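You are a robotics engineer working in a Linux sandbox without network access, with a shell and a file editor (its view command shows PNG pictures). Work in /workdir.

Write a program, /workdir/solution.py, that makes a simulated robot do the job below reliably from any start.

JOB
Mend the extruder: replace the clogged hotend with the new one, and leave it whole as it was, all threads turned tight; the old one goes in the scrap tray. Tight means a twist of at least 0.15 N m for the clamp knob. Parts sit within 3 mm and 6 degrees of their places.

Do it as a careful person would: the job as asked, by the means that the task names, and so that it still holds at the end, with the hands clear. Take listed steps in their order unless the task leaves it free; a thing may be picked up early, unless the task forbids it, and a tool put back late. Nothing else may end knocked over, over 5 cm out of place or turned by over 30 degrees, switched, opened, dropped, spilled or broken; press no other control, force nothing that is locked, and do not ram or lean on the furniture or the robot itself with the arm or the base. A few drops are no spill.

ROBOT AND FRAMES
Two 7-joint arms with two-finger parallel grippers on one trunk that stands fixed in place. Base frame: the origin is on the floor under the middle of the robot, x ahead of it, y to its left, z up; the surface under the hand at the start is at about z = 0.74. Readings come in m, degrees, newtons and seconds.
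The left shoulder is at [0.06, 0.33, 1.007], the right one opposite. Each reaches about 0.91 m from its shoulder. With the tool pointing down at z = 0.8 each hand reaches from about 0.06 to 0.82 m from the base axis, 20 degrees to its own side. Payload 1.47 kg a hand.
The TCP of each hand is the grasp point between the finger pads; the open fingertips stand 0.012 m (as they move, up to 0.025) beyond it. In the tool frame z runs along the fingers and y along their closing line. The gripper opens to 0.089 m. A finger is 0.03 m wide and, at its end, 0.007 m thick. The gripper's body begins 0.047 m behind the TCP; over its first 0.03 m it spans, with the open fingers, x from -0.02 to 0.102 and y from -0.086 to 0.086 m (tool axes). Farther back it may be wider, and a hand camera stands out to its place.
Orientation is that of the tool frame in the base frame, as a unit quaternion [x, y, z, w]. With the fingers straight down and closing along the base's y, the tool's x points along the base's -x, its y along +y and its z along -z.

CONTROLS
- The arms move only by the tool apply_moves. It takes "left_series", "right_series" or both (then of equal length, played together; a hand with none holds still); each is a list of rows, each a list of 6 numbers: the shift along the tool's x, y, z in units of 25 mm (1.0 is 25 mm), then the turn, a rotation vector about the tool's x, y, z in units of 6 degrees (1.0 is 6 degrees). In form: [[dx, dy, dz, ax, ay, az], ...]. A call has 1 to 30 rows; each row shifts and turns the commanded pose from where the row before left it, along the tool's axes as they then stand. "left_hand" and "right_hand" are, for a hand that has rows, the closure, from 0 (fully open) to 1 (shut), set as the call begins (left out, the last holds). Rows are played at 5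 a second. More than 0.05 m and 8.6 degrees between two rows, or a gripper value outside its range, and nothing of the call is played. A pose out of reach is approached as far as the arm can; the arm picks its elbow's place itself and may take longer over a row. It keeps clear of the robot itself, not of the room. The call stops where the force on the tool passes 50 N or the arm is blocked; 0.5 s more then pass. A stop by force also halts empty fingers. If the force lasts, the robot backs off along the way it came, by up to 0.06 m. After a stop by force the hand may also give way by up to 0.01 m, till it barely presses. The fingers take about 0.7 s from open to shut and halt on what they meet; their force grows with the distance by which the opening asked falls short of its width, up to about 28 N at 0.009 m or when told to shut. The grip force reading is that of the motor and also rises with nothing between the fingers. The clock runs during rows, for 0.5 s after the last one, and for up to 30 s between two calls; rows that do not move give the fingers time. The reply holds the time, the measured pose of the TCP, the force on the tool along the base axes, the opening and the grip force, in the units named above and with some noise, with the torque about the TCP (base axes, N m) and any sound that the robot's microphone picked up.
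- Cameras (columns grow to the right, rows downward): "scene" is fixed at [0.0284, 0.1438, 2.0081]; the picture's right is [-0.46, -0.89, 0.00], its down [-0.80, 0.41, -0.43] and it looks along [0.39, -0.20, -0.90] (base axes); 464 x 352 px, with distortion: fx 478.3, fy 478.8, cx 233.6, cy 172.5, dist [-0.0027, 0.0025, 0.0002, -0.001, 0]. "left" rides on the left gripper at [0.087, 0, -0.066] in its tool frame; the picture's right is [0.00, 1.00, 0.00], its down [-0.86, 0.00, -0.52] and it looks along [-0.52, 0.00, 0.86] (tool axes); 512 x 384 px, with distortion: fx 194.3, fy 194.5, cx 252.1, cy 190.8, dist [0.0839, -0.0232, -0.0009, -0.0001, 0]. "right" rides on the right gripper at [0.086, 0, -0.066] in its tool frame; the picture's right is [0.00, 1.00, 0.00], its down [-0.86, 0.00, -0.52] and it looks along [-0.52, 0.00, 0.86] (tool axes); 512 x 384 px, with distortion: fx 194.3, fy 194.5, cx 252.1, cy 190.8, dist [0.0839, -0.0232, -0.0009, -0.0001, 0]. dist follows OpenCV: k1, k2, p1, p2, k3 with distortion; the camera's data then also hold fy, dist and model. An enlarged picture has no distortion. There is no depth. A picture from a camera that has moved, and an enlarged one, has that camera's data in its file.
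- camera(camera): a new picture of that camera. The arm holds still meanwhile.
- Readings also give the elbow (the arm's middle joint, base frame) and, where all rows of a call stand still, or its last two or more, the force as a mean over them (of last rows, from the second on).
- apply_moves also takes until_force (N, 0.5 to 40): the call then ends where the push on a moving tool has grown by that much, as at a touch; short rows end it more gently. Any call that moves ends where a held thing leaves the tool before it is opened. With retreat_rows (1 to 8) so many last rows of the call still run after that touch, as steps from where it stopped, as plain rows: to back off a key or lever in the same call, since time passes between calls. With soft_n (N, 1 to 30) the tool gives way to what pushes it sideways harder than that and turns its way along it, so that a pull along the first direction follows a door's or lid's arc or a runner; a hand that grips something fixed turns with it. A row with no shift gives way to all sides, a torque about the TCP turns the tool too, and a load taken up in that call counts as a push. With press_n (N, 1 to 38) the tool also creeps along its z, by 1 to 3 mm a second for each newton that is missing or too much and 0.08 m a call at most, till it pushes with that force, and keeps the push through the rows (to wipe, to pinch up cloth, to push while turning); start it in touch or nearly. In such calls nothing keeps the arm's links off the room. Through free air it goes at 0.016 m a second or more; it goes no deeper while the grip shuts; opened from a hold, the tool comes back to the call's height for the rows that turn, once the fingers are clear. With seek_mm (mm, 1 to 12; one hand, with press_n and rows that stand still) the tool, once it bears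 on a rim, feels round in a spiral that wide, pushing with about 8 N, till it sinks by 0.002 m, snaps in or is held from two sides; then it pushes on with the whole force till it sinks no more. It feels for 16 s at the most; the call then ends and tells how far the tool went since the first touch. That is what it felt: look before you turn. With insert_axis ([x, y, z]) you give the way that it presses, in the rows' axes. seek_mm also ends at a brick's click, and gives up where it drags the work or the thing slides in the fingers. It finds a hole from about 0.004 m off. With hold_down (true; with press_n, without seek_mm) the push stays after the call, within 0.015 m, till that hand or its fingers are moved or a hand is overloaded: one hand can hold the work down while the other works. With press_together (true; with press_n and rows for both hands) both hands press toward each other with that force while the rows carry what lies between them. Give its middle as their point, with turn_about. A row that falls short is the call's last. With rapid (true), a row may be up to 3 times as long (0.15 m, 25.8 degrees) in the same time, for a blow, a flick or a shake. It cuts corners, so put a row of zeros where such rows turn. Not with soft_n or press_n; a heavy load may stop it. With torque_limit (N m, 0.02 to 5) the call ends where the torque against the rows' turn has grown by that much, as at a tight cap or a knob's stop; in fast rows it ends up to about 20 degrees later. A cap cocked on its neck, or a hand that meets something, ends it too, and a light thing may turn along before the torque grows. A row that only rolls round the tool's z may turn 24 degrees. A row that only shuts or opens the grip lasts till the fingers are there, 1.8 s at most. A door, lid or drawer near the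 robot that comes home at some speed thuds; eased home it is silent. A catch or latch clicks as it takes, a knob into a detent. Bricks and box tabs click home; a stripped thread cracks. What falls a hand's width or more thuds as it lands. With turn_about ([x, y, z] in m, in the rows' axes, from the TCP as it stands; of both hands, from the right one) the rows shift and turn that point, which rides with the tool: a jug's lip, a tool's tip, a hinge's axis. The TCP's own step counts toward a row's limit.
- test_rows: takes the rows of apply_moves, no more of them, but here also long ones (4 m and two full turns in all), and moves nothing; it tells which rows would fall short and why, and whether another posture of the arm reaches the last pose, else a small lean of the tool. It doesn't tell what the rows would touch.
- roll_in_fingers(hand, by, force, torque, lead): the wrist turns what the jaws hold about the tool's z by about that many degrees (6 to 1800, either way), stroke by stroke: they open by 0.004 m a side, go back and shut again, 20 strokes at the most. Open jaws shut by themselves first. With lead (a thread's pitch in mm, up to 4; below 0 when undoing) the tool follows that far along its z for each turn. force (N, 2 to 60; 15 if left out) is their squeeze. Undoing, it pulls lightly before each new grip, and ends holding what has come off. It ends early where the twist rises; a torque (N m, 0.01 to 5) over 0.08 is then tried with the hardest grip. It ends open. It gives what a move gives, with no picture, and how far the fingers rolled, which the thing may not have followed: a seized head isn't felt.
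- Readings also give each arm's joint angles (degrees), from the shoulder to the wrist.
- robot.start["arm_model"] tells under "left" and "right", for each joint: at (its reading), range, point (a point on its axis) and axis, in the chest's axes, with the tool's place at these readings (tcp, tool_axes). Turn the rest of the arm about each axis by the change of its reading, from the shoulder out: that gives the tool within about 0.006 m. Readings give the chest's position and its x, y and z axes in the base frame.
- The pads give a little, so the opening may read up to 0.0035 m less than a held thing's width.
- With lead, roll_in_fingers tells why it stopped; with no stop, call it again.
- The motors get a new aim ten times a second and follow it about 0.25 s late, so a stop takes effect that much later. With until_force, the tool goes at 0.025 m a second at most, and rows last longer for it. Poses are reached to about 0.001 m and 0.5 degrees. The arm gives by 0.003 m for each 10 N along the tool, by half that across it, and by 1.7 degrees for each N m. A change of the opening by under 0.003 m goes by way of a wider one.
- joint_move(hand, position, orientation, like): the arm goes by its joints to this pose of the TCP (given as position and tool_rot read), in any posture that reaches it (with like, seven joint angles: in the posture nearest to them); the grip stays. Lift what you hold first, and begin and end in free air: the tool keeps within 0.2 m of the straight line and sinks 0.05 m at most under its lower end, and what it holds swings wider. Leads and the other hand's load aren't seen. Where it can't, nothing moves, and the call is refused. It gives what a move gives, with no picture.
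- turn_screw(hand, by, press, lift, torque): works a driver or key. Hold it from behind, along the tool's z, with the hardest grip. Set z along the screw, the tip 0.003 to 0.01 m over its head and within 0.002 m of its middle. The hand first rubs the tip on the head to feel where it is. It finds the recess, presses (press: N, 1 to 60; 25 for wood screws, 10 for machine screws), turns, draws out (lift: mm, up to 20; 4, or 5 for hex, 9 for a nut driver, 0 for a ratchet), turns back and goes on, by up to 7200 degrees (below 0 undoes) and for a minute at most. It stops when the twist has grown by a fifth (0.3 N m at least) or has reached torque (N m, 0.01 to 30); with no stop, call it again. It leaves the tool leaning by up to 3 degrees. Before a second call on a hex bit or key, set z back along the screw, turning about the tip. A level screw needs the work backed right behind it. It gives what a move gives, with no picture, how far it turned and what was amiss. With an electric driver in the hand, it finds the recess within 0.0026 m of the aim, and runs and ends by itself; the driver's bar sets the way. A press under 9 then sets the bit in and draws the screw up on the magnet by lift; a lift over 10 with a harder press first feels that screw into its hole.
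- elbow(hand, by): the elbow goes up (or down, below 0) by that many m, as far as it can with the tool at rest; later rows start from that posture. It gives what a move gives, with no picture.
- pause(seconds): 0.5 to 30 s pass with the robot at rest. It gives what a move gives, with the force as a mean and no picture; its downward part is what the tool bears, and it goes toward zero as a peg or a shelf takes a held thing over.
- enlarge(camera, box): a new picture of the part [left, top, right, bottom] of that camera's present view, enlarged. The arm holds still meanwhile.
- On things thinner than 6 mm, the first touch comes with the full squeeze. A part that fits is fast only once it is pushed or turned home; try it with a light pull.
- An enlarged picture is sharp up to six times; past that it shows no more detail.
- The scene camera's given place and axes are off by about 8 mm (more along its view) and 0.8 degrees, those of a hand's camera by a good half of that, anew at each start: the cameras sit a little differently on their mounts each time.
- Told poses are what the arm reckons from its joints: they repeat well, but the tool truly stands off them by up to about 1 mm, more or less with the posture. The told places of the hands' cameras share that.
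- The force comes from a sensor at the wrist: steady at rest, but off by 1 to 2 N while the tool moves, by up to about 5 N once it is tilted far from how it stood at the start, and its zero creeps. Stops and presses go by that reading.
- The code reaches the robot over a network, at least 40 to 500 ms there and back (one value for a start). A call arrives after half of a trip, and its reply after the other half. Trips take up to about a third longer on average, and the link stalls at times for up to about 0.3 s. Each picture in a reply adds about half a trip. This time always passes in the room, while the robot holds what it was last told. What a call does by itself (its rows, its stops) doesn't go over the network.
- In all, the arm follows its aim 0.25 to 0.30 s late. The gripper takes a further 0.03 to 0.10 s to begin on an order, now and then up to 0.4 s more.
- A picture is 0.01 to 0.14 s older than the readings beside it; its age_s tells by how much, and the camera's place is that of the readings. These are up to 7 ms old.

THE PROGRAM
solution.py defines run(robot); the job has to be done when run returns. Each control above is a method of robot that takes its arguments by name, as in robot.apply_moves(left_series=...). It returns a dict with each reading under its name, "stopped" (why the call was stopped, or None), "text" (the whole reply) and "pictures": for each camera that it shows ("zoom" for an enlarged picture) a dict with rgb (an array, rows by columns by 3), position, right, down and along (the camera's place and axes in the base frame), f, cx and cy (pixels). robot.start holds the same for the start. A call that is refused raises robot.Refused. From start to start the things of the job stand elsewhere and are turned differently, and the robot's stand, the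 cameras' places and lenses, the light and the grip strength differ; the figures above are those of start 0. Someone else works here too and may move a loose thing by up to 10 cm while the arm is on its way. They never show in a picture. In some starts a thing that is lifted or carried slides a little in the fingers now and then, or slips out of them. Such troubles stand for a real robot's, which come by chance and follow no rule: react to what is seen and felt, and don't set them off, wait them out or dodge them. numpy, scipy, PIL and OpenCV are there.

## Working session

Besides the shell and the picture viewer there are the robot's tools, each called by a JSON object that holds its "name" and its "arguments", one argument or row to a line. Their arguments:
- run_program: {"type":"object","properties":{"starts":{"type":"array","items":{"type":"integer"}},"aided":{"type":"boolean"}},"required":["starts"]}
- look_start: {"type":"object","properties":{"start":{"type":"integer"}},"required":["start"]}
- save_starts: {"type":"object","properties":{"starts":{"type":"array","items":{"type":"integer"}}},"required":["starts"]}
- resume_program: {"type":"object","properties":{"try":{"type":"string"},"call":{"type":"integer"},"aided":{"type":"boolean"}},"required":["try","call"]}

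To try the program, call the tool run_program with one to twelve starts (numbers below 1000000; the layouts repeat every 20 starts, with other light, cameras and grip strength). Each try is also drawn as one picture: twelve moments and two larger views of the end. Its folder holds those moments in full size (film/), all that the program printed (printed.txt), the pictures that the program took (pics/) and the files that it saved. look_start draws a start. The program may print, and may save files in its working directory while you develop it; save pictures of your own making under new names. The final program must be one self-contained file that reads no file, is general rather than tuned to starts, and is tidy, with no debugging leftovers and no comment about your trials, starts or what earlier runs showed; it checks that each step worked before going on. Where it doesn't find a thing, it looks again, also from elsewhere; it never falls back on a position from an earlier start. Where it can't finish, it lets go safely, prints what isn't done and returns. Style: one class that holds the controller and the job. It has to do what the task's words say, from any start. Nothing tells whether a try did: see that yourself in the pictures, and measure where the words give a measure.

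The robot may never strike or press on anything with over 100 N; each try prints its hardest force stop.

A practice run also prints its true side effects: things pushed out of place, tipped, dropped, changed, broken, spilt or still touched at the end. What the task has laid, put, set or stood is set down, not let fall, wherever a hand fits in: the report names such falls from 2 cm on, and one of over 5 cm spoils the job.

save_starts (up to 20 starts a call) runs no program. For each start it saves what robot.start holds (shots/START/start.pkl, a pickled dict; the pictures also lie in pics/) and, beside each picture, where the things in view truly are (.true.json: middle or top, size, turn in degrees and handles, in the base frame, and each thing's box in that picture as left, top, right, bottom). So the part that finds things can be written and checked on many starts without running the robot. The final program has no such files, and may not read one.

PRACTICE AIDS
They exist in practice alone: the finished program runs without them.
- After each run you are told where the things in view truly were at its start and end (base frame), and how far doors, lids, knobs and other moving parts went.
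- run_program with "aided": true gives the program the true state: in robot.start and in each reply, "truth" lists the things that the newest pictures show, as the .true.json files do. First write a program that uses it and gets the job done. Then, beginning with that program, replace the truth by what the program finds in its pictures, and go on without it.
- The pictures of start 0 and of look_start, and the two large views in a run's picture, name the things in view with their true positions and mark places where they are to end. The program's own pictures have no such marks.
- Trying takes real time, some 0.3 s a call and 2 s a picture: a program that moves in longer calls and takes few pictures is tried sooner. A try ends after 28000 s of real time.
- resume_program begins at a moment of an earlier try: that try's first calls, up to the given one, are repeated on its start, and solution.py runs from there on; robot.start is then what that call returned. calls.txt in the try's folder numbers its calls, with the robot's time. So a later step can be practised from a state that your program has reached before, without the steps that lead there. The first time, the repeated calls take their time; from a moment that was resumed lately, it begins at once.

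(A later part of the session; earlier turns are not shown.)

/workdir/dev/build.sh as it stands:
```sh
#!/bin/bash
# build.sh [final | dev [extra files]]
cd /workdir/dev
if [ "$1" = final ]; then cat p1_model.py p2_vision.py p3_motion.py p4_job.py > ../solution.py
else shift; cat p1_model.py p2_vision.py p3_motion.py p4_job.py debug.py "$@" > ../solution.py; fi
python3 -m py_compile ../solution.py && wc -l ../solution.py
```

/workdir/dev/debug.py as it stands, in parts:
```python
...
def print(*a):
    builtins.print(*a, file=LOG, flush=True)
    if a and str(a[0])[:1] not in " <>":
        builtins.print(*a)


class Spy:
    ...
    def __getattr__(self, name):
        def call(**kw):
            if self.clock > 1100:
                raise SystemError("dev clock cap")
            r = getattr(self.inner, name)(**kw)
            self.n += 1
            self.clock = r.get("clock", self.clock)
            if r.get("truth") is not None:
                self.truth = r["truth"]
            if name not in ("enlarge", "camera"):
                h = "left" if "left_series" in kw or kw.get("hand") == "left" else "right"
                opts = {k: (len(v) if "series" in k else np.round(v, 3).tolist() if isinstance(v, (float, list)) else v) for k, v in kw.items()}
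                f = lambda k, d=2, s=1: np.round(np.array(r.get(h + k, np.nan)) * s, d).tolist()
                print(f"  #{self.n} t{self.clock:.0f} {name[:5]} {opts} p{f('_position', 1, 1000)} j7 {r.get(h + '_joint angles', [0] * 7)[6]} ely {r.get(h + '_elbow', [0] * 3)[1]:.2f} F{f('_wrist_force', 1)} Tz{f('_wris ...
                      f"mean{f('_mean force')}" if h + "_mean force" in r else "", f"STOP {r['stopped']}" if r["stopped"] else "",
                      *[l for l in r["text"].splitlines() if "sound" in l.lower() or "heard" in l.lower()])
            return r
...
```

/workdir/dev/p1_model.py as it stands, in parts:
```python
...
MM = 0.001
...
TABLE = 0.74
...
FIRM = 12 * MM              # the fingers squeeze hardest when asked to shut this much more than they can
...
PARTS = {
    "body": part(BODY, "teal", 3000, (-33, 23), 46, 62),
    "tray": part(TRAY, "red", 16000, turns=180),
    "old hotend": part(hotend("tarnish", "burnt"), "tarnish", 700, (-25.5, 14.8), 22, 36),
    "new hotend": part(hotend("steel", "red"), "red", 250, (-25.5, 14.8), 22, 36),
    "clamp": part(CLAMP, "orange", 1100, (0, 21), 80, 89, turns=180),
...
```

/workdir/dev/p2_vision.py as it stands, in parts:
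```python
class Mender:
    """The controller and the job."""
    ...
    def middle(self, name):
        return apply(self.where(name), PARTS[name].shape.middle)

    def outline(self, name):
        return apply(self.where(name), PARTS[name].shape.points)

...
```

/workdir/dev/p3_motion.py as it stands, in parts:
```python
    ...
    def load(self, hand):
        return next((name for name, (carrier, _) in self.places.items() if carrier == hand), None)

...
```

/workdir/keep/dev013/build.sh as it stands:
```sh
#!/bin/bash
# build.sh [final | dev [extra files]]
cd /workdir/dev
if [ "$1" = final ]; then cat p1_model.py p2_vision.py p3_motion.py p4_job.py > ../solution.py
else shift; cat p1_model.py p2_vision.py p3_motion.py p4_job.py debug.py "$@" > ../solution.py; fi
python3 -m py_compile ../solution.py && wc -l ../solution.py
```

View /workdir/runs/017_start67/film.png

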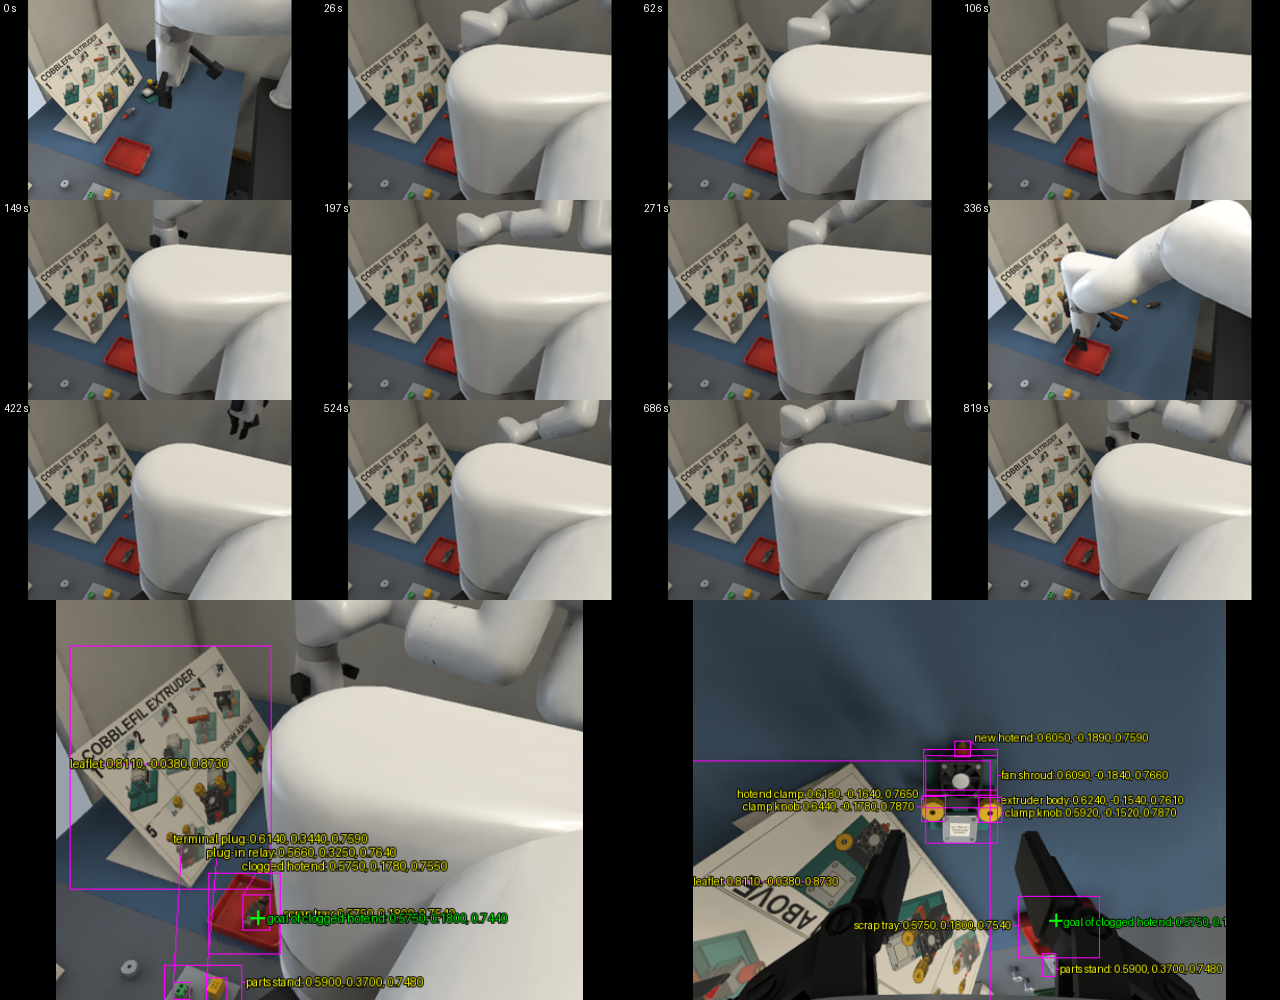

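```bash
cd /workdir; head -c 2500 truth20.txt; echo; ls shots | tr '\n' ' '; echo; cat dev/off.py; cat dev/kin.py | head -70
```

```text
--- 0
[0.3785, 0.0989, 1.0902] [0.4405, -0.3027, 1.0239] [-0.0001, 0.0001, 1.007] [0.0284 0.1438 2.0081]
   blade fuse (0.516, 0.32, 0.759) [0.019, 0.005, 0.019] -90.0 0 [0.749, 0.768] 
   blade fuse (0.516, 0.365, 0.759) [0.019, 0.005, 0.019] -90.0 0 [0.749, 0.768] 
   clamp knob (0.433, -0.153, 0.787) [0.023, 0.023, 0.022] -122.0 0 [0.776, 0.798] 
   clamp knob (0.463, -0.104, 0.787) [0.023, 0.023, 0.022] -122.0 0 [0.776, 0.798] 
   clogged hotend (0.425, -0.114, 0.759) [0.022, 0.068, 0.022] -122.0 0 [0.748, 0.77] 
   extruder body (0.459, -0.135, 0.761) [0.08, 0.103, 0.043] -122.0 0 [0.74, 0.783] 
   fan shroud (0.43, -0.117, 0.766) [0.08, 0.057, 0.036] -122.0 0 [0.748, 0.784] 
   hotend clamp (0.448, -0.129, 0.765) [0.08, 0.012, 0.012] -122.0 0 [0.759, 0.771] 
   leaflet (0.78, -0.218, 0.873) [0.42, 0.193, 0.265] -87.0 0 [0.74, 1.005] 
   new hotend (0.489, -0.011, 0.751) [0.022, 0.068, 0.022] 155.0 0 [0.74, 0.762] 
   parts stand (0.54, 0.32, 0.748) [0.14, 0.096, 0.016] -90.0 0 [0.74, 0.756] 
   plug-in relay (0.516, 0.275, 0.764) [0.023, 0.015, 0.034] -90.0 0 [0.747, 0.781] 
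   scrap (0.525, 0.13, 0.744) [0.104, 0.124] -90.0 None None 
   scrap tray (0.525, 0.13, 0.754) [0.11, 0.13, 0.028] -90.0 0 [0.74, 0.768] 
   terminal plug (0.564, 0.294, 0.759) [0.017, 0.012, 0.023] -90.0 0 [0.748, 0.771] 
--- 1
[0.4627, -0.0107, 1.0727] [0.449, -0.4305, 1.0284] [0.0, -0.0, 1.007] [0.1786 0.6903 1.4963]
   blade fuse (0.566, 0.22, 0.759) [0.019, 0.005, 0.019] -90.0 0 [0.749, 0.768] 
   blade fuse (0.566, 0.265, 0.759) [0.019, 0.005, 0.019] -90.0 0 [0.749, 0.768] 
   clamp knob (0.602, -0.282, 0.787) [0.023, 0.023, 0.022] -160.0 0 [0.776, 0.798] 
   clamp knob (0.656, -0.262, 0.787) [0.023, 0.023, 0.022] -160.0 0 [0.776, 0.798] 
   clogged hotend (0.62, -0.246, 0.759) [0.022, 0.068, 0.022] -160.0 0 [0.748, 0.77] 
   extruder body (0.633, -0.284, 0.761) [0.08, 0.103, 0.043] -160.0 0 [0.74, 0.783] 
   fan shroud (0.622, -0.252, 0.766) [0.08, 0.057, 0.036] -160.0 0 [0.748, 0.784] 
   hotend clamp (0.629, -0.272, 0.765) [0.08, 0.012, 0.012] -160.0 0 [0.759, 0.771] 
   new hotend (0.562, -0.152, 0.751) [0.022, 0.068, 0.022] -151.0 0 [0.74, 0.762] 
   parts stand (0.59, 0.22, 0.748) [0.14, 0.096, 0.016] -90.0 0 [0.74, 0.756] 
   plug-in relay (0.566, 0.175, 0.764) [0.023, 0.015, 0.034] -90.0 0 [0.747, 0.781] 
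   scrap (0.575, 0.03, 0.744) [0.104, 0.124] -90.0 None None 
   scrap tray (0.575, 0.03, 0.754) [0.11, 0.13, 0.028] -90.0 0 [0.74, 0.768] 
   terminal plug (0.6
0 1 10 11 12 13 14 15 16 17 18 19 2 3 4 5 6 7 8 9 
import pickle,json,time,sys,glob,os
src=lambda *f:''.join(open('/workdir/dev/'+x).read() for x in f)
exec(src('p1_model.py','p2_vision.py','p3_motion.py','p4_job.py'))
_d=src('debug.py'); exec(_d[_d.index('def show'):_d.index('def instrument')])
sys.path.insert(0,'/workdir/dev')
from mont import mont
def load(path):
    d=pickle.load(open(path,'rb'))
    m=Mender.__new__(Mender); m.__dict__.update(d['state'])
    for h in m.mount: pass
    pic=dict(d['pic'],rgb=cv2.imdecode(d['png'],1))
    v=m.view_from(d['hand'],pic); v.rgb=pic['rgb']
    return m,v,d['truth']
def true_pose(truth,name):
    tn={'body':'extruder body','tray':'scrap tray','new hotend':'new hotend','old hotend':'clogged hotend','clamp':'hotend clamp','shroud':'fan shroud'}[name]
    t=[t for t in truth if t['name']==tn]
    if not t: return None
    t=t[0]; T=spin(t['yaw']+90); P=PARTS[name].shape.points
    T[:3,3]=np.array(t['centre'])-apply(T,PARTS[name].shape.middle)
    return T
def err(name,T,true):
    if true is None: return 'no truth'
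    per=PARTS[name].turns; mid=PARTS[name].shape.middle
    ya=(np.degrees(np.arctan2(T[1,0],T[0,0])-np.arctan2(true[1,0],true[0,0]))+per/2)%per-per/2
    return f'{norm((apply(T,mid)-apply(true,mid))[:2])*1000:3.0f}mm{ya:4.0f}'
from off import *
AM=pickle.load(open('/workdir/shots/0/start.pkl','rb'))['arm_model']
def fk(hand,q):
    a=AM[hand]; T=pose((0,0,1.007)); P=[];A=[]
    for p,ax,q0,qi in zip(np.array(a['point']),np.array(a['axis']),a['at'],q):
        P.append(apply(T,p)); A.append(T[:3,:3]@ax)
        T=T@pose(p)@pose(turn=ax/norm(ax)*(qi-q0)*DEG)@pose(-p)
    R=Rotation.from_matrix(np.array(a['tool_axes']).T).as_matrix()
    E=T@pose(a['tcp'],R); P=np.array(P);A=np.array(A)
    return E,P,np.vstack([np.cross(A,E[:3,3]-P).T,A.T])
def ik(hand,q,T,w=np.ones(7),n=4):
    q=np.array(q,float); lo,hi=np.array(AM[hand]['range']).T
    for _ in range(n):
        E,P,J=fk(hand,q); e=np.r_[T[:3,3]-E[:3,3],Rotation.from_matrix(T[:3,:3]@E[:3,:3].T).as_rotvec()]
        Jw=J*w
        q=np.clip(q+w*(Jw.T@np.linalg.solve(Jw@Jw.T+1e-4*np.eye(6),e))/DEG,lo,hi)
    return q,norm(e[:3])
def sim(hand,q,poses):
    el=[]
    for T in poses:
        q,e=ik(hand,q,T,n=3); el.append(fk(hand,q)[1][3])
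    return q,np.array(el)
def lin(q,hand,end,n=30,dyaw=None):
    s=fk(hand,q)[0]; y0=heading(s); dy=wrapped(heading(end)-y0) if dyaw is None else dyaw
    return [downward(s[:3,3]+(end[:3,3]-s[:3,3])*u,y0+dy*u) for u in np.arange(1,n+1)/n]
if __name__=='__main__':
  for run in sys.argv[1:]:
    prev=None
    for p in sorted(glob.glob(f'/workdir/runs/{run}/v*r.pkl')):
        r=pickle.load(open(p,'rb'))['state']['reply']; q=np.array(r['right_joint angles'])
        T=pose(r['right_position'],Rotation.from_quat(r['right_tool_rot']).as_matrix())
        if prev is not None and norm(q-prev)>1:
            dy=wrapped(heading(T)-heading(fk('right',prev)[0])); want=-(q[6]-prev[6]); dy+=360*round((want-dy)/360)
            qs,el=sim('right',prev,lin(prev,'right',T,dyaw=dy))
            print(p[-9:-4],'true',np.round(r['right_elbow'],3),'sim',el[-1].round(3),(qs-q).round(0))
        prev=q
```

```bash
cd /workdir; ls shots/0 shots/0/pics; python3 - <<'EOF'
import json,glob
f=glob.glob('/workdir/shots/0/**/*scene*.true.json',recursive=True)
print(f); d=json.load(open(f[0])); print(json.dumps(d)[:900])
EOF
cat dev/x5.py | head -40; cat dev/log.sh; df -h /workdir | tail -1
```

```text
shots/0:
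pics
start.pkl

shots/0/pics:
000_left.json
000_left.png
000_left.true.json
000_right.json
000_right.png
000_right.true.json
000_scene.json
000_scene.png
000_scene.true.json
['/workdir/shots/0/pics/000_scene.true.json']
{"time_s": 0.0, "things": [{"name": "extruder body", "centre": [0.459, -0.135, 0.761], "size": [0.08, 0.103, 0.043], "yaw": -122.0, "tilt": 0, "foot_top_z": [0.74, 0.783], "box": [236, 181, 267, 220]}, {"name": "new hotend", "centre": [0.489, -0.011, 0.751], "size": [0.022, 0.068, 0.022], "yaw": 155.0, "tilt": 0, "foot_top_z": [0.74, 0.762], "box": [200, 205, 220, 215]}, {"name": "hotend clamp", "centre": [0.448, -0.129, 0.765], "size": [0.08, 0.012, 0.012], "yaw": -122.0, "tilt": 0, "foot_top_z": [0.759, 0.771]}, {"name": "fan shroud", "centre": [0.43, -0.117, 0.766], "size": [0.08, 0.057, 0.036], "yaw": -122.0, "tilt": 0, "foot_top_z": [0.748, 0.784], "box": [237, 199, 266, 223]}, {"name": "clamp knob", "centre": [0.463, -0.104, 0.787], "size": [0.023, 0.023, 0.022], "yaw": -122.0, "tilt": 0, "foot_top_z": [0.776, 0.798], "box": [237, 194, 245, 203]}, {"name": "clamp knob", "centre": [


def experiment(robot):
    m = Mender(robot)
    h = "right"
    for hand in SHOULDER:
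        m.chart(m.view_from(hand, robot.start["pictures"][hand]))
    def rep(tag):
        r = m.reply
        builtins.print(tag, round(r["clock"]), r["right_position"], r["right_elbow"], r["right_joint angles"], r["stopped"], round(roll(h, m.tool(h))))
    def el(by):
        m.call("elbow", hand=h, by=by); rep(f"elbow {by}")
        if by == -0.05: builtins.print(m.reply["text"][:300])
    P = np.array([0.58, -0.08, 0])
    m.travel(h, m.over(h, P, TABLE + 0.14, 20)); rep("r20")
    el(0.1); el(-0.02); el(-0.05); el(0.1); el(-0.01); el(-0.02); el(0.1)
    m.travel(h, m.over(h, P, TABLE + 0.14, 120)); rep("r120")
    el(0.1); el(-0.01); el(0.1)
    m.travel(h, m.over(h, P, TABLE + 0.14, 220)); rep("r220")
    el(0.1)
    m.travel(h, m.over(h, P, TABLE + 0.14, 300)); rep("r300")
    el(0.1); el(-0.01); el(0.1)
    for i in range(3):
        m.wind(h, "left knob", 15, m.aim[h][:3, 3]); rep("w15")
        m.wind(h, "left knob", 303, m.aim[h][:3, 3]); rep("w303")
    m.wind(h, "left knob", 15, m.aim[h][:3, 3]); rep("w15")
    el(-0.06)
    for i in range(3):
        m.wind(h, "left knob", 303, m.aim[h][:3, 3]); rep("w303")
        m.wind(h, "left knob", 15, m.aim[h][:3, 3]); rep("w15")
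    for i in range(2):
        m.travel(h, m.over(h, P, TABLE + 0.14, 300)); rep("r300")
        m.travel(h, m.over(h, P, TABLE + 0.14, 20)); rep("r20")
#!/bin/bash
# log.sh RUN from to : compact log between call numbers
awk -v a=$2 -v b=$3 '{ if (match($0,/^  #[0-9]+/)) n=substr($0,4,RLENGTH-3)+0; if (n>=a && n<=b) print }' /workdir/runs/$1/log.txt | python3 -c "
import sys,re
out=[]
for l in sys.stdin:
    l=l.rstrip()
    if 'off aim' in l and out:
        v=[float(x) for x in re.findall(r'-?\d+\.?\d*',l)]; out[-1]+=' d(%.1f %.1f %.1f)'%tuple(v[:3]); continue
    l=l.replace('right_series','n').replace('left_series','Ln').replace('right_hand','g').replace('left_hand','g').replace(\"'\",'').replace('apply ','').replace('; the commanded pose is now the measured one','').replace(', ',' ').replace('until_force','uf').replace('stopped in row','row').replace('(right hand)','')
    l=re.sub(r'Tz\[\S+ \S+ (\S+)\]',r'Tz \1',l); l=re.sub(r' j7 \S+','',l); l=re.sub(r' +',' ',l)
    out.append(l[:230])
print('\n'.join(out))"
/dev/vda        252G  4.1G   78G   6% /
```

```bash
cd /workdir; python3 - <<'EOF'
import json,glob,numpy as np
R=np.array([.06,-.33]);L=np.array([.06,.33])
for s in range(20):
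    th={}
    for f in glob.glob(f'shots/{s}/pics/*.true.json'):
        for t in json.load(open(f))['things']: th[t['name']]=t
    b=th['extruder body'];h=th['new hotend'];t=th['scrap tray'];c=th['hotend clamp']
    P=lambda k:np.array(k['centre'][:2])
    ks=[np.linalg.norm(P(c)+s2*0.029*np.array([np.cos(np.radians(c['yaw'])),np.sin(np.radians(c['yaw']))])-R) for s2 in(-1,1)]
    lf=th.get('leaflet'); ps=th.get('parts stand') or th.get('plug-in relay')
    print(f"{s:2d} body {P(b)} yaw {b['yaw']:5.0f} dR {np.linalg.norm(P(c)-R):.3f} knobmax {max(ks):.3f} dL {np.linalg.norm(P(c)-L):.2f}| hot {P(h)} dR {np.linalg.norm(P(h)-R):.2f} | tray {P(t)} dR {np.linalg.norm(P(t)-R):.2f} dL {np.linalg.norm(P(t)-L):.2f} | relay {P(th['plug-in relay']) if 'plug-in relay' in th else None} leaf {P(lf) if lf else None}")
EOF
```

```text
 0 body [ 0.459 -0.135] yaw  -122 dR 0.437 knobmax 0.462 dL 0.60| hot [ 0.489 -0.011] dR 0.53 | tray [0.525 0.13 ] dR 0.65 dL 0.51 | relay [0.516 0.275] leaf [ 0.78  -0.218]
 1 body [ 0.633 -0.284] yaw  -160 dR 0.572 knobmax 0.600 dL 0.83| hot [ 0.562 -0.152] dR 0.53 | tray [0.575 0.03 ] dR 0.63 dL 0.60 | relay [0.566 0.175] leaf None
 2 body [ 0.657 -0.17 ] yaw   -97 dR 0.606 knobmax 0.617 dL 0.77| hot [ 0.633 -0.023] dR 0.65 | tray [0.575 0.13 ] dR 0.69 dL 0.55 | relay [0.566 0.275] leaf None
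 3 body [ 0.559 -0.193] yaw  -153 dR 0.515 knobmax 0.543 dL 0.71| hot [ 0.467 -0.035] dR 0.50 | tray [0.44  0.083] dR 0.56 dL 0.45 | relay [0.516 0.325] leaf None
 4 body [ 0.628 -0.088] yaw   -19 dR 0.609 knobmax 0.631 dL 0.71| hot [ 0.415 -0.01 ] dR 0.48 | tray [0.525 0.18 ] dR 0.69 dL 0.49 | relay [0.516 0.325] leaf None
 5 body [ 0.531 -0.161] yaw  -127 dR 0.494 knobmax 0.519 dL 0.67| hot [0.576 0.057] dR 0.65 | tray [0.525 0.18 ] dR 0.69 dL 0.49 | relay [0.516 0.325] leaf None
 6 body [ 0.469 -0.126] yaw   -93 dR 0.447 knobmax 0.462 dL 0.60| hot [0.48  0.109] dR 0.61 | tray [0.607 0.03 ] dR 0.65 dL 0.62 | relay [0.516 0.325] leaf None
 7 body [ 0.623 -0.154] yaw   -27 dR 0.582 knobmax 0.603 dL 0.75| hot [0.666 0.   ] dR 0.69 | tray [0.575 0.18 ] dR 0.72 dL 0.54 | relay [0.566 0.325] leaf None
 8 body [ 0.684 -0.086] yaw  -109 dR 0.660 knobmax 0.680 dL 0.74| hot [ 0.555 -0.057] dR 0.57 | tray [0.622 0.107] dR 0.71 dL 0.60 | relay [0.566 0.275] leaf None
 9 body [ 0.719 -0.132] yaw   -89 dR 0.676 knobmax 0.685 dL 0.80| hot [0.661 0.019] dR 0.69 | tray [0.675 0.18 ] dR 0.80 dL 0.63 | relay [0.666 0.325] leaf None
10 body [ 0.55  -0.281] yaw   -99 dR 0.481 knobmax 0.489 dL 0.77| hot [ 0.406 -0.17 ] dR 0.38 | tray [ 0.572 -0.065] dR 0.58 dL 0.65 | relay [0.516 0.175] leaf None
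11 body [ 0.593 -0.252] yaw    -7 dR 0.535 knobmax 0.563 dL 0.80| hot [ 0.689 -0.229] dR 0.64 | tray [ 0.606 -0.014] dR 0.63 dL 0.65 | relay [0.566 0.175] leaf None
12 body [ 0.651 -0.197] yaw   -72 dR 0.594 knobmax 0.598 dL 0.79| hot [ 0.522 -0.132] dR 0.50 | tray [0.625 0.08 ] dR 0.70 dL 0.62 | relay [0.616 0.225] leaf None
13 body [ 0.701 -0.083] yaw   -74 dR 0.674 knobmax 0.678 dL 0.75| hot [ 0.513 -0.061] dR 0.53 | tray [0.625 0.18 ] dR 0.76 dL 0.58 | relay [0.616 0.325] leaf None
14 body [ 0.575 -0.043] yaw   -85 dR 0.577 knobmax 0.590 dL 0.63| hot [0.554 0.045] dR 0.62 | tray [0.471 0.152] dR 0.63 dL 0.45 | relay [0.516 0.325] leaf None
15 body [ 0.623 -0.129] yaw   -60 dR 0.585 knobmax 0.591 dL 0.72| hot [ 0.481 -0.12 ] dR 0.47 | tray [0.511 0.08 ] dR 0.61 dL 0.52 | relay [0.516 0.275] leaf None
16 body [ 0.547 -0.111] yaw  -126 dR 0.528 knobmax 0.553 dL 0.64| hot [0.644 0.045] dR 0.69 | tray [0.519 0.15 ] dR 0.66 dL 0.49 | relay [0.566 0.325] leaf None
17 body [ 0.52  -0.202] yaw   -75 dR 0.465 knobmax 0.466 dL 0.70| hot [ 0.617 -0.081] dR 0.61 | tray [0.563 0.03 ] dR 0.62 dL 0.59 | relay [0.516 0.325] leaf None
18 body [ 0.693 -0.18 ] yaw   -49 dR 0.639 knobmax 0.653 dL 0.81| hot [ 0.709 -0.044] dR 0.71 | tray [ 0.515 -0.19 ] dR 0.48 dL 0.69 | relay [0.566 0.175] leaf None
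19 body [ 0.603 -0.282] yaw  -114 dR 0.534 knobmax 0.549 dL 0.81| hot [ 0.522 -0.146] dR 0.50 | tray [0.524 0.014] dR 0.58 dL 0.56 | relay [0.516 0.175] leaf None
```

```bash
cd /workdir/dev; export OMP_NUM_THREADS=1 OPENBLAS_NUM_THREADS=1; cat slides.py; cat moves.py | head -30; grep -h -E "^SLID|^LOST" ../runs/01[2-6]_*/log.txt | awk '{print}' | sort | head -70
```

```text
# slides.py RUNGLOB: true place of held parts against the nominal grip (tool frame), where it differs
from off import *
TN={'new hotend':'new hotend','old hotend':'clogged hotend','clamp':'hotend clamp','shroud':'fan shroud','left knob':'clamp knob','right knob':'clamp knob'}
n=0
for p in sorted(sum([glob.glob(f'/workdir/runs/{g}/v*.pkl') for g in sys.argv[1:]],[])):
    d=pickle.load(open(p,'rb')); m=Mender.__new__(Mender); m.__dict__.update(d['state'])
    name=m.load(d['hand'])
    if not name or name=='body' or not d['truth']: continue
    ts=[t for t in d['truth'] if t['name']==TN[name]]
    if not ts: continue
    tool=m.tool(d['hand'])
    t=min(ts,key=lambda t:norm(np.array(t['centre'])-tool[:3,3]))
    got=apply(inv(tool),np.array(t['centre']))
    nom=apply(inv(PARTS[name].hold),PARTS[name].shape.middle)
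    dz=(got[2]-nom[2])*1000; dx=(abs(got[0])-abs(nom[0]))*1000
    n+=1
    if abs(dz)>2.5 or t['tilt']>2 : print(p[14:-4],name,f'dx {dx:.0f} dz {dz:.0f} tilt {t["tilt"]} tooltilt {np.degrees(np.arccos(-tool[2,2])):.0f} gap {m.reply[d["hand"]+"_finger_gap"]}')
print(n)
# moves.py RUNGLOB: things seen on the table away from where the program believed them
from off import *
from reg import TN
for run in sorted(sum([glob.glob('/workdir/runs/'+g) for g in sys.argv[1:]],[])):
    told=set()
    for p in sorted(glob.glob(run+'/v*.pkl')):
        d=pickle.load(open(p,'rb')); m=Mender.__new__(Mender); m.__dict__.update(d['state'])
        for t in d['truth'] or []:
            names=[n for n in m.places if TN[n]==t['name'] and 'body' in m.places]
            if not names or 'centre' not in t: continue
            n=min(names,key=lambda n:norm(m.middle(n)-t['centre'])); e=norm((m.middle(n)-t['centre'])[:2])
            if e>0.018 and (n not in told):
                told.add(n); print(p[14:-4],n,m.places[n][0],f'{e*1000:.0f} mm',t['centre'],'tilt',t['tilt'],'hand',np.round(m.reply[d['hand']+'_position'],2))
SLID new hotend True [  0   0   0   0   0 180] (call 126)
SLID new hotend True [  0   1   1   0   0 180] (call 145)
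SLID old hotend True [   0    0   -1    0    0 -179] (call 143)
SLID old hotend True [   4    2    2    2    0 -180] (call 148)
SLID old hotend True [   5    1    0    1    0 -180] (call 143)
SLID old hotend True [   8    2    2    5    0 -180] (call 163)
SLID old hotend True [   9    2    4    7    0 -179] (call 173)
SLID old hotend True [  -1    1   -1    0    0 -180] (call 133)
SLID old hotend True [  -2    0   -2    1    0 -179] (call 157)
SLID old hotend True [  1   0   1   0   0 180] (call 143)
SLID old hotend True [  1  -1  -1  -1   0 180] (call 135)
SLID old hotend True [  10    2    3    5    0 -180] (call 153)
SLID old hotend True [  10    2    3    5    0 -180] (call 158)
SLID old hotend True [  10    2    3    6    0 -180] (call 168)
SLID old hotend True [-1  1  3  0  0  0] (call 113)
SLID old hotend True [-1 -1 11  0  0 -1] (call 113)
SLID old hotend True [-2  0  3  0  1  0] (call 108)
SLID old hotend True [-2  1  3  0  0  0] (call 110)
SLID shroud True [ 0  0  3  0 -1  0] (call 153)
SLID shroud True [ 0 -1  3  0 -1  1] (call 151)
SLID shroud True [ 0 -1  3  0 -2  0] (call 181)
SLID shroud True [ 0 -1  3  0 -2  1] (call 179)
SLID shroud True [ 1 -1  4  0 -4  1] (call 168)
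SLID shroud True [ 1 -1  8  0 -3  1] (call 170)
```

```bash
cd /workdir/dev; export OMP_NUM_THREADS=1 OPENBLAS_NUM_THREADS=1; timeout 560 python3 slides.py '01[0-6]_*' 2>&1 | awk '{k=$1; sub(/\/v.*/,"",k); key=k" "$2" "$3; if (key!=last) {if (line) print line; } line=$0; last=key} END {print line}' | head -70
```

```text
010_start0/v047r left knob dx 1 dz -4 tilt 0 tooltilt 0 gap 0.0224
010_start0/v225r right knob dx 2 dz 0 tilt 4 tooltilt 4 gap 0.0221
010_start1/v047r left knob dx 0 dz -4 tilt 1 tooltilt 0 gap 0.0223
010_start1/v227r right knob dx 0 dz -0 tilt 6 tooltilt 5 gap 0.0228
010_start2/v047r left knob dx 1 dz -4 tilt 0 tooltilt 0 gap 0.0224
010_start2/v077r right knob dx 0 dz -4 tilt 1 tooltilt 1 gap 0.0229
010_start4/v047r left knob dx 1 dz -4 tilt 0 tooltilt 0 gap 0.0223
010_start5/v047r left knob dx 0 dz -5 tilt 0 tooltilt 0 gap 0.0224
010_start5/v077r right knob dx 1 dz -4 tilt 0 tooltilt 0 gap 0.0227
010_start5/v176r left knob dx 1 dz -0 tilt 6 tooltilt 7 gap 0.0224
010_start5/v226r right knob dx 1 dz 0 tilt 8 tooltilt 7 gap 0.0224
010_start6/v047r left knob dx 0 dz -5 tilt 0 tooltilt 0 gap 0.0221
010_start6/v234r right knob dx 1 dz 1 tilt 6 tooltilt 6 gap 0.0225
010_start7/v047r left knob dx 0 dz -5 tilt 0 tooltilt 0 gap 0.0224
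010_start7/v077r right knob dx 1 dz -4 tilt 0 tooltilt 0 gap 0.0224
010_start8/v047r left knob dx 1 dz -5 tilt 1 tooltilt 1 gap 0.0223
010_start8/v077r right knob dx 1 dz -5 tilt 0 tooltilt 0 gap 0.0221
012_start23/v047r left knob dx 1 dz -5 tilt 0 tooltilt 0 gap 0.0227
012_start23/v077r right knob dx 0 dz -5 tilt 0 tooltilt 0 gap 0.0223
012_start23/v154r shroud dx 0 dz 6 tilt 0 tooltilt 0 gap 0.0461
012_start23/v259r right knob dx 0 dz 0 tilt 6 tooltilt 6 gap 0.0227
012_start24/v045r left knob dx 1 dz -4 tilt 0 tooltilt 0 gap 0.0223
012_start24/v075r right knob dx 1 dz -5 tilt 0 tooltilt 0 gap 0.0221
012_start27/v045r left knob dx 0 dz -5 tilt 0 tooltilt 0 gap 0.0224
012_start27/v076r right knob dx 1 dz -4 tilt 1 tooltilt 1 gap 0.022
012_start29/v047r left knob dx 0 dz -4 tilt 0 tooltilt 0 gap 0.0227
012_start29/v078r right knob dx 1 dz -4 tilt 0 tooltilt 0 gap 0.0221
012_start29/v146r new hotend dx 2 dz 3 tilt 0 tooltilt 1 gap 0.0221
012_start30/v047r left knob dx 1 dz -4 tilt 0 tooltilt 0 gap 0.0227
012_start30/v078r right knob dx 0 dz -5 tilt 0 tooltilt 0 gap 0.0219
012_start31/v050r left knob dx 2 dz -5 tilt 0 tooltilt 1 gap 0.0223
012_start31/v080r right knob dx 1 dz -4 tilt 0 tooltilt 0 gap 0.0223
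012_start32/v047r left knob dx 1 dz -5 tilt 1 tooltilt 0 gap 0.0224
012_start32/v077r right knob dx 1 dz -5 tilt 0 tooltilt 0 gap 0.0227
012_start33/v047r left knob dx 0 dz -5 tilt 0 tooltilt 0 gap 0.022
012_start33/v077r right knob dx 1 dz -4 tilt 1 tooltilt 0 gap 0.0224
012_start33/v175l old hotend dx 12 dz 13 tilt 23 tooltilt 0 gap 0.022
012_start34/v047r left knob dx 1 dz -5 tilt 0 tooltilt 0 gap 0.0224
012_start34/v208r right knob dx 0 dz -0 tilt 5 tooltilt 5 gap 0.0228
012_start35/v060r left knob dx 1 dz -4 tilt 0 tooltilt 0 gap 0.0228
012_start35/v090r right knob dx 0 dz -4 tilt 0 tooltilt 0 gap 0.0224
012_start36/v047r left knob dx 1 dz -5 tilt 0 tooltilt 0 gap 0.0221
012_start36/v077r right knob dx 0 dz -6 tilt 0 tooltilt 0 gap 0.0224
012_start36/v113r old hotend dx -1 dz -4 tilt 0 tooltilt 0 gap 0.0221
013_start27/v045r left knob dx 1 dz -5 tilt 1 tooltilt 0 gap 0.0224
013_start27/v075r right knob dx 1 dz -4 tilt 1 tooltilt 0 gap 0.022
013_start27/v168r new hotend dx 1 dz -4 tilt 1 tooltilt 1 gap 0.022
013_start32/v047r left knob dx 1 dz -5 tilt 0 tooltilt 0 gap 0.0224
013_start32/v077r right knob dx 0 dz -4 tilt 0 tooltilt 0 gap 0.0227
013_start32/v157l old hotend dx 2 dz -3 tilt 0 tooltilt 0 gap 0.0221
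013_start32/v176r new hotend dx 1 dz -4 tilt 0 tooltilt 0 gap 0.0221
013_start33/v047r left knob dx 1 dz -4 tilt 0 tooltilt 0 gap 0.022
013_start33/v077r right knob dx 0 dz -5 tilt 0 tooltilt 0 gap 0.0224
013_start33/v133l old hotend dx -0 dz -3 tilt 0 tooltilt 0 gap 0.022
013_start37/v045r left knob dx 0 dz -5 tilt 0 tooltilt 0 gap 0.0219
013_start37/v075r right knob dx 0 dz -5 tilt 0 tooltilt 0 gap 0.0227
013_start38/v047r left knob dx 0 dz -5 tilt 0 tooltilt 0 gap 0.022
013_start38/v077r right knob dx 0 dz -4 tilt 0 tooltilt 0 gap 0.0228
013_start40/v049r left knob dx 1 dz -5 tilt 0 tooltilt 0 gap 0.022
013_start40/v079r right knob dx 1 dz -5 tilt 0 tooltilt 0 gap 0.0224
013_start40/v140r new hotend dx -0 dz -3 tilt 0 tooltilt 0 gap 0.022
013_start41/v047r left knob dx 0 dz -5 tilt 0 tooltilt 0 gap 0.0228
013_start41/v077r right knob dx 0 dz -5 tilt 0 tooltilt 0 gap 0.0224
013_start41/v126r new hotend dx 1 dz -3 tilt 0 tooltilt 0 gap 0.022
013_start41/v153r shroud dx -1 dz 3 tilt 0 tooltilt 1 gap 0.046
015_start37/v047r left knob dx 2 dz -5 tilt 0 tooltilt 0 gap 0.0219
015_start37/v077r right knob dx 1 dz -4 tilt 0 tooltilt 0 gap 0.0224
015_start38/v049r left knob dx 1 dz -4 tilt 0 tooltilt 0 gap 0.022
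015_start38/v079r right knob dx 0 dz -4 tilt 0 tooltilt 0 gap 0.0224
015_start39/v047r left knob dx 0 dz -5 tilt 0 tooltilt 0 gap 0.0219
```

```bash
cd /workdir/dev; cat > x6.py <<'EOF'


# test harness: lets the carried part go on purpose, once for each part and direction
DROP_PARTS = ("old hotend", "new hotend", "shroud")
DROP_AT = (0.0, 0.3, 0.6, 1.0)
_play, _route = Mender.play, Mender.route
_st = dict(done=set(), goal=None, way=None)
_bring = Mender.bring


def bring(self, name, goal):
    _st["goal"] = goal
    if "rng" not in _st:
        _st["rng"] = np.random.default_rng(int(1e4 * sum(abs(np.array(self.robot.start["right_position"])))))
    return _bring(self, name, goal)


def route(self, hand, target):
    _st["way"] = _route(self, hand, target)
    return _st["way"]


def play(self, hand, poses, gap=None, **options):
    name = self.load(hand)
    key = name, _st["goal"]
    if poses is _st["way"] and name in DROP_PARTS and key not in _st["done"] and len(poses) > 5:
        _st["done"].add(key)
        at = _st["rng"].choice(DROP_AT)
        k = int(np.clip(at * len(poses), 1, len(poses) - 1))
        _play(self, hand, poses[:k])
        print("DROP", *key, at, "from", round((self.outline(name)[:, 2].min() - TABLE) * 1000), "mm, off body", round(1000 * norm((self.middle(name) - self.middle("body"))[:2])), f"(call {self.robot.n})")
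        _play(self, hand, poses[k:k + 2], PARTS[name].width + 8 * MM)
        return _play(self, hand, poses[k + 2:] or poses[-1:], PARTS[name].width - FIRM)
    return _play(self, hand, poses, gap, **options)


Mender.play, Mender.route, Mender.bring = play, route, bring
EOF
sed -i 's/self.clock > 1100/self.clock > 1500/' debug.py; ./build.sh dev x6.py
```

```text
1451 ../solution.py
```

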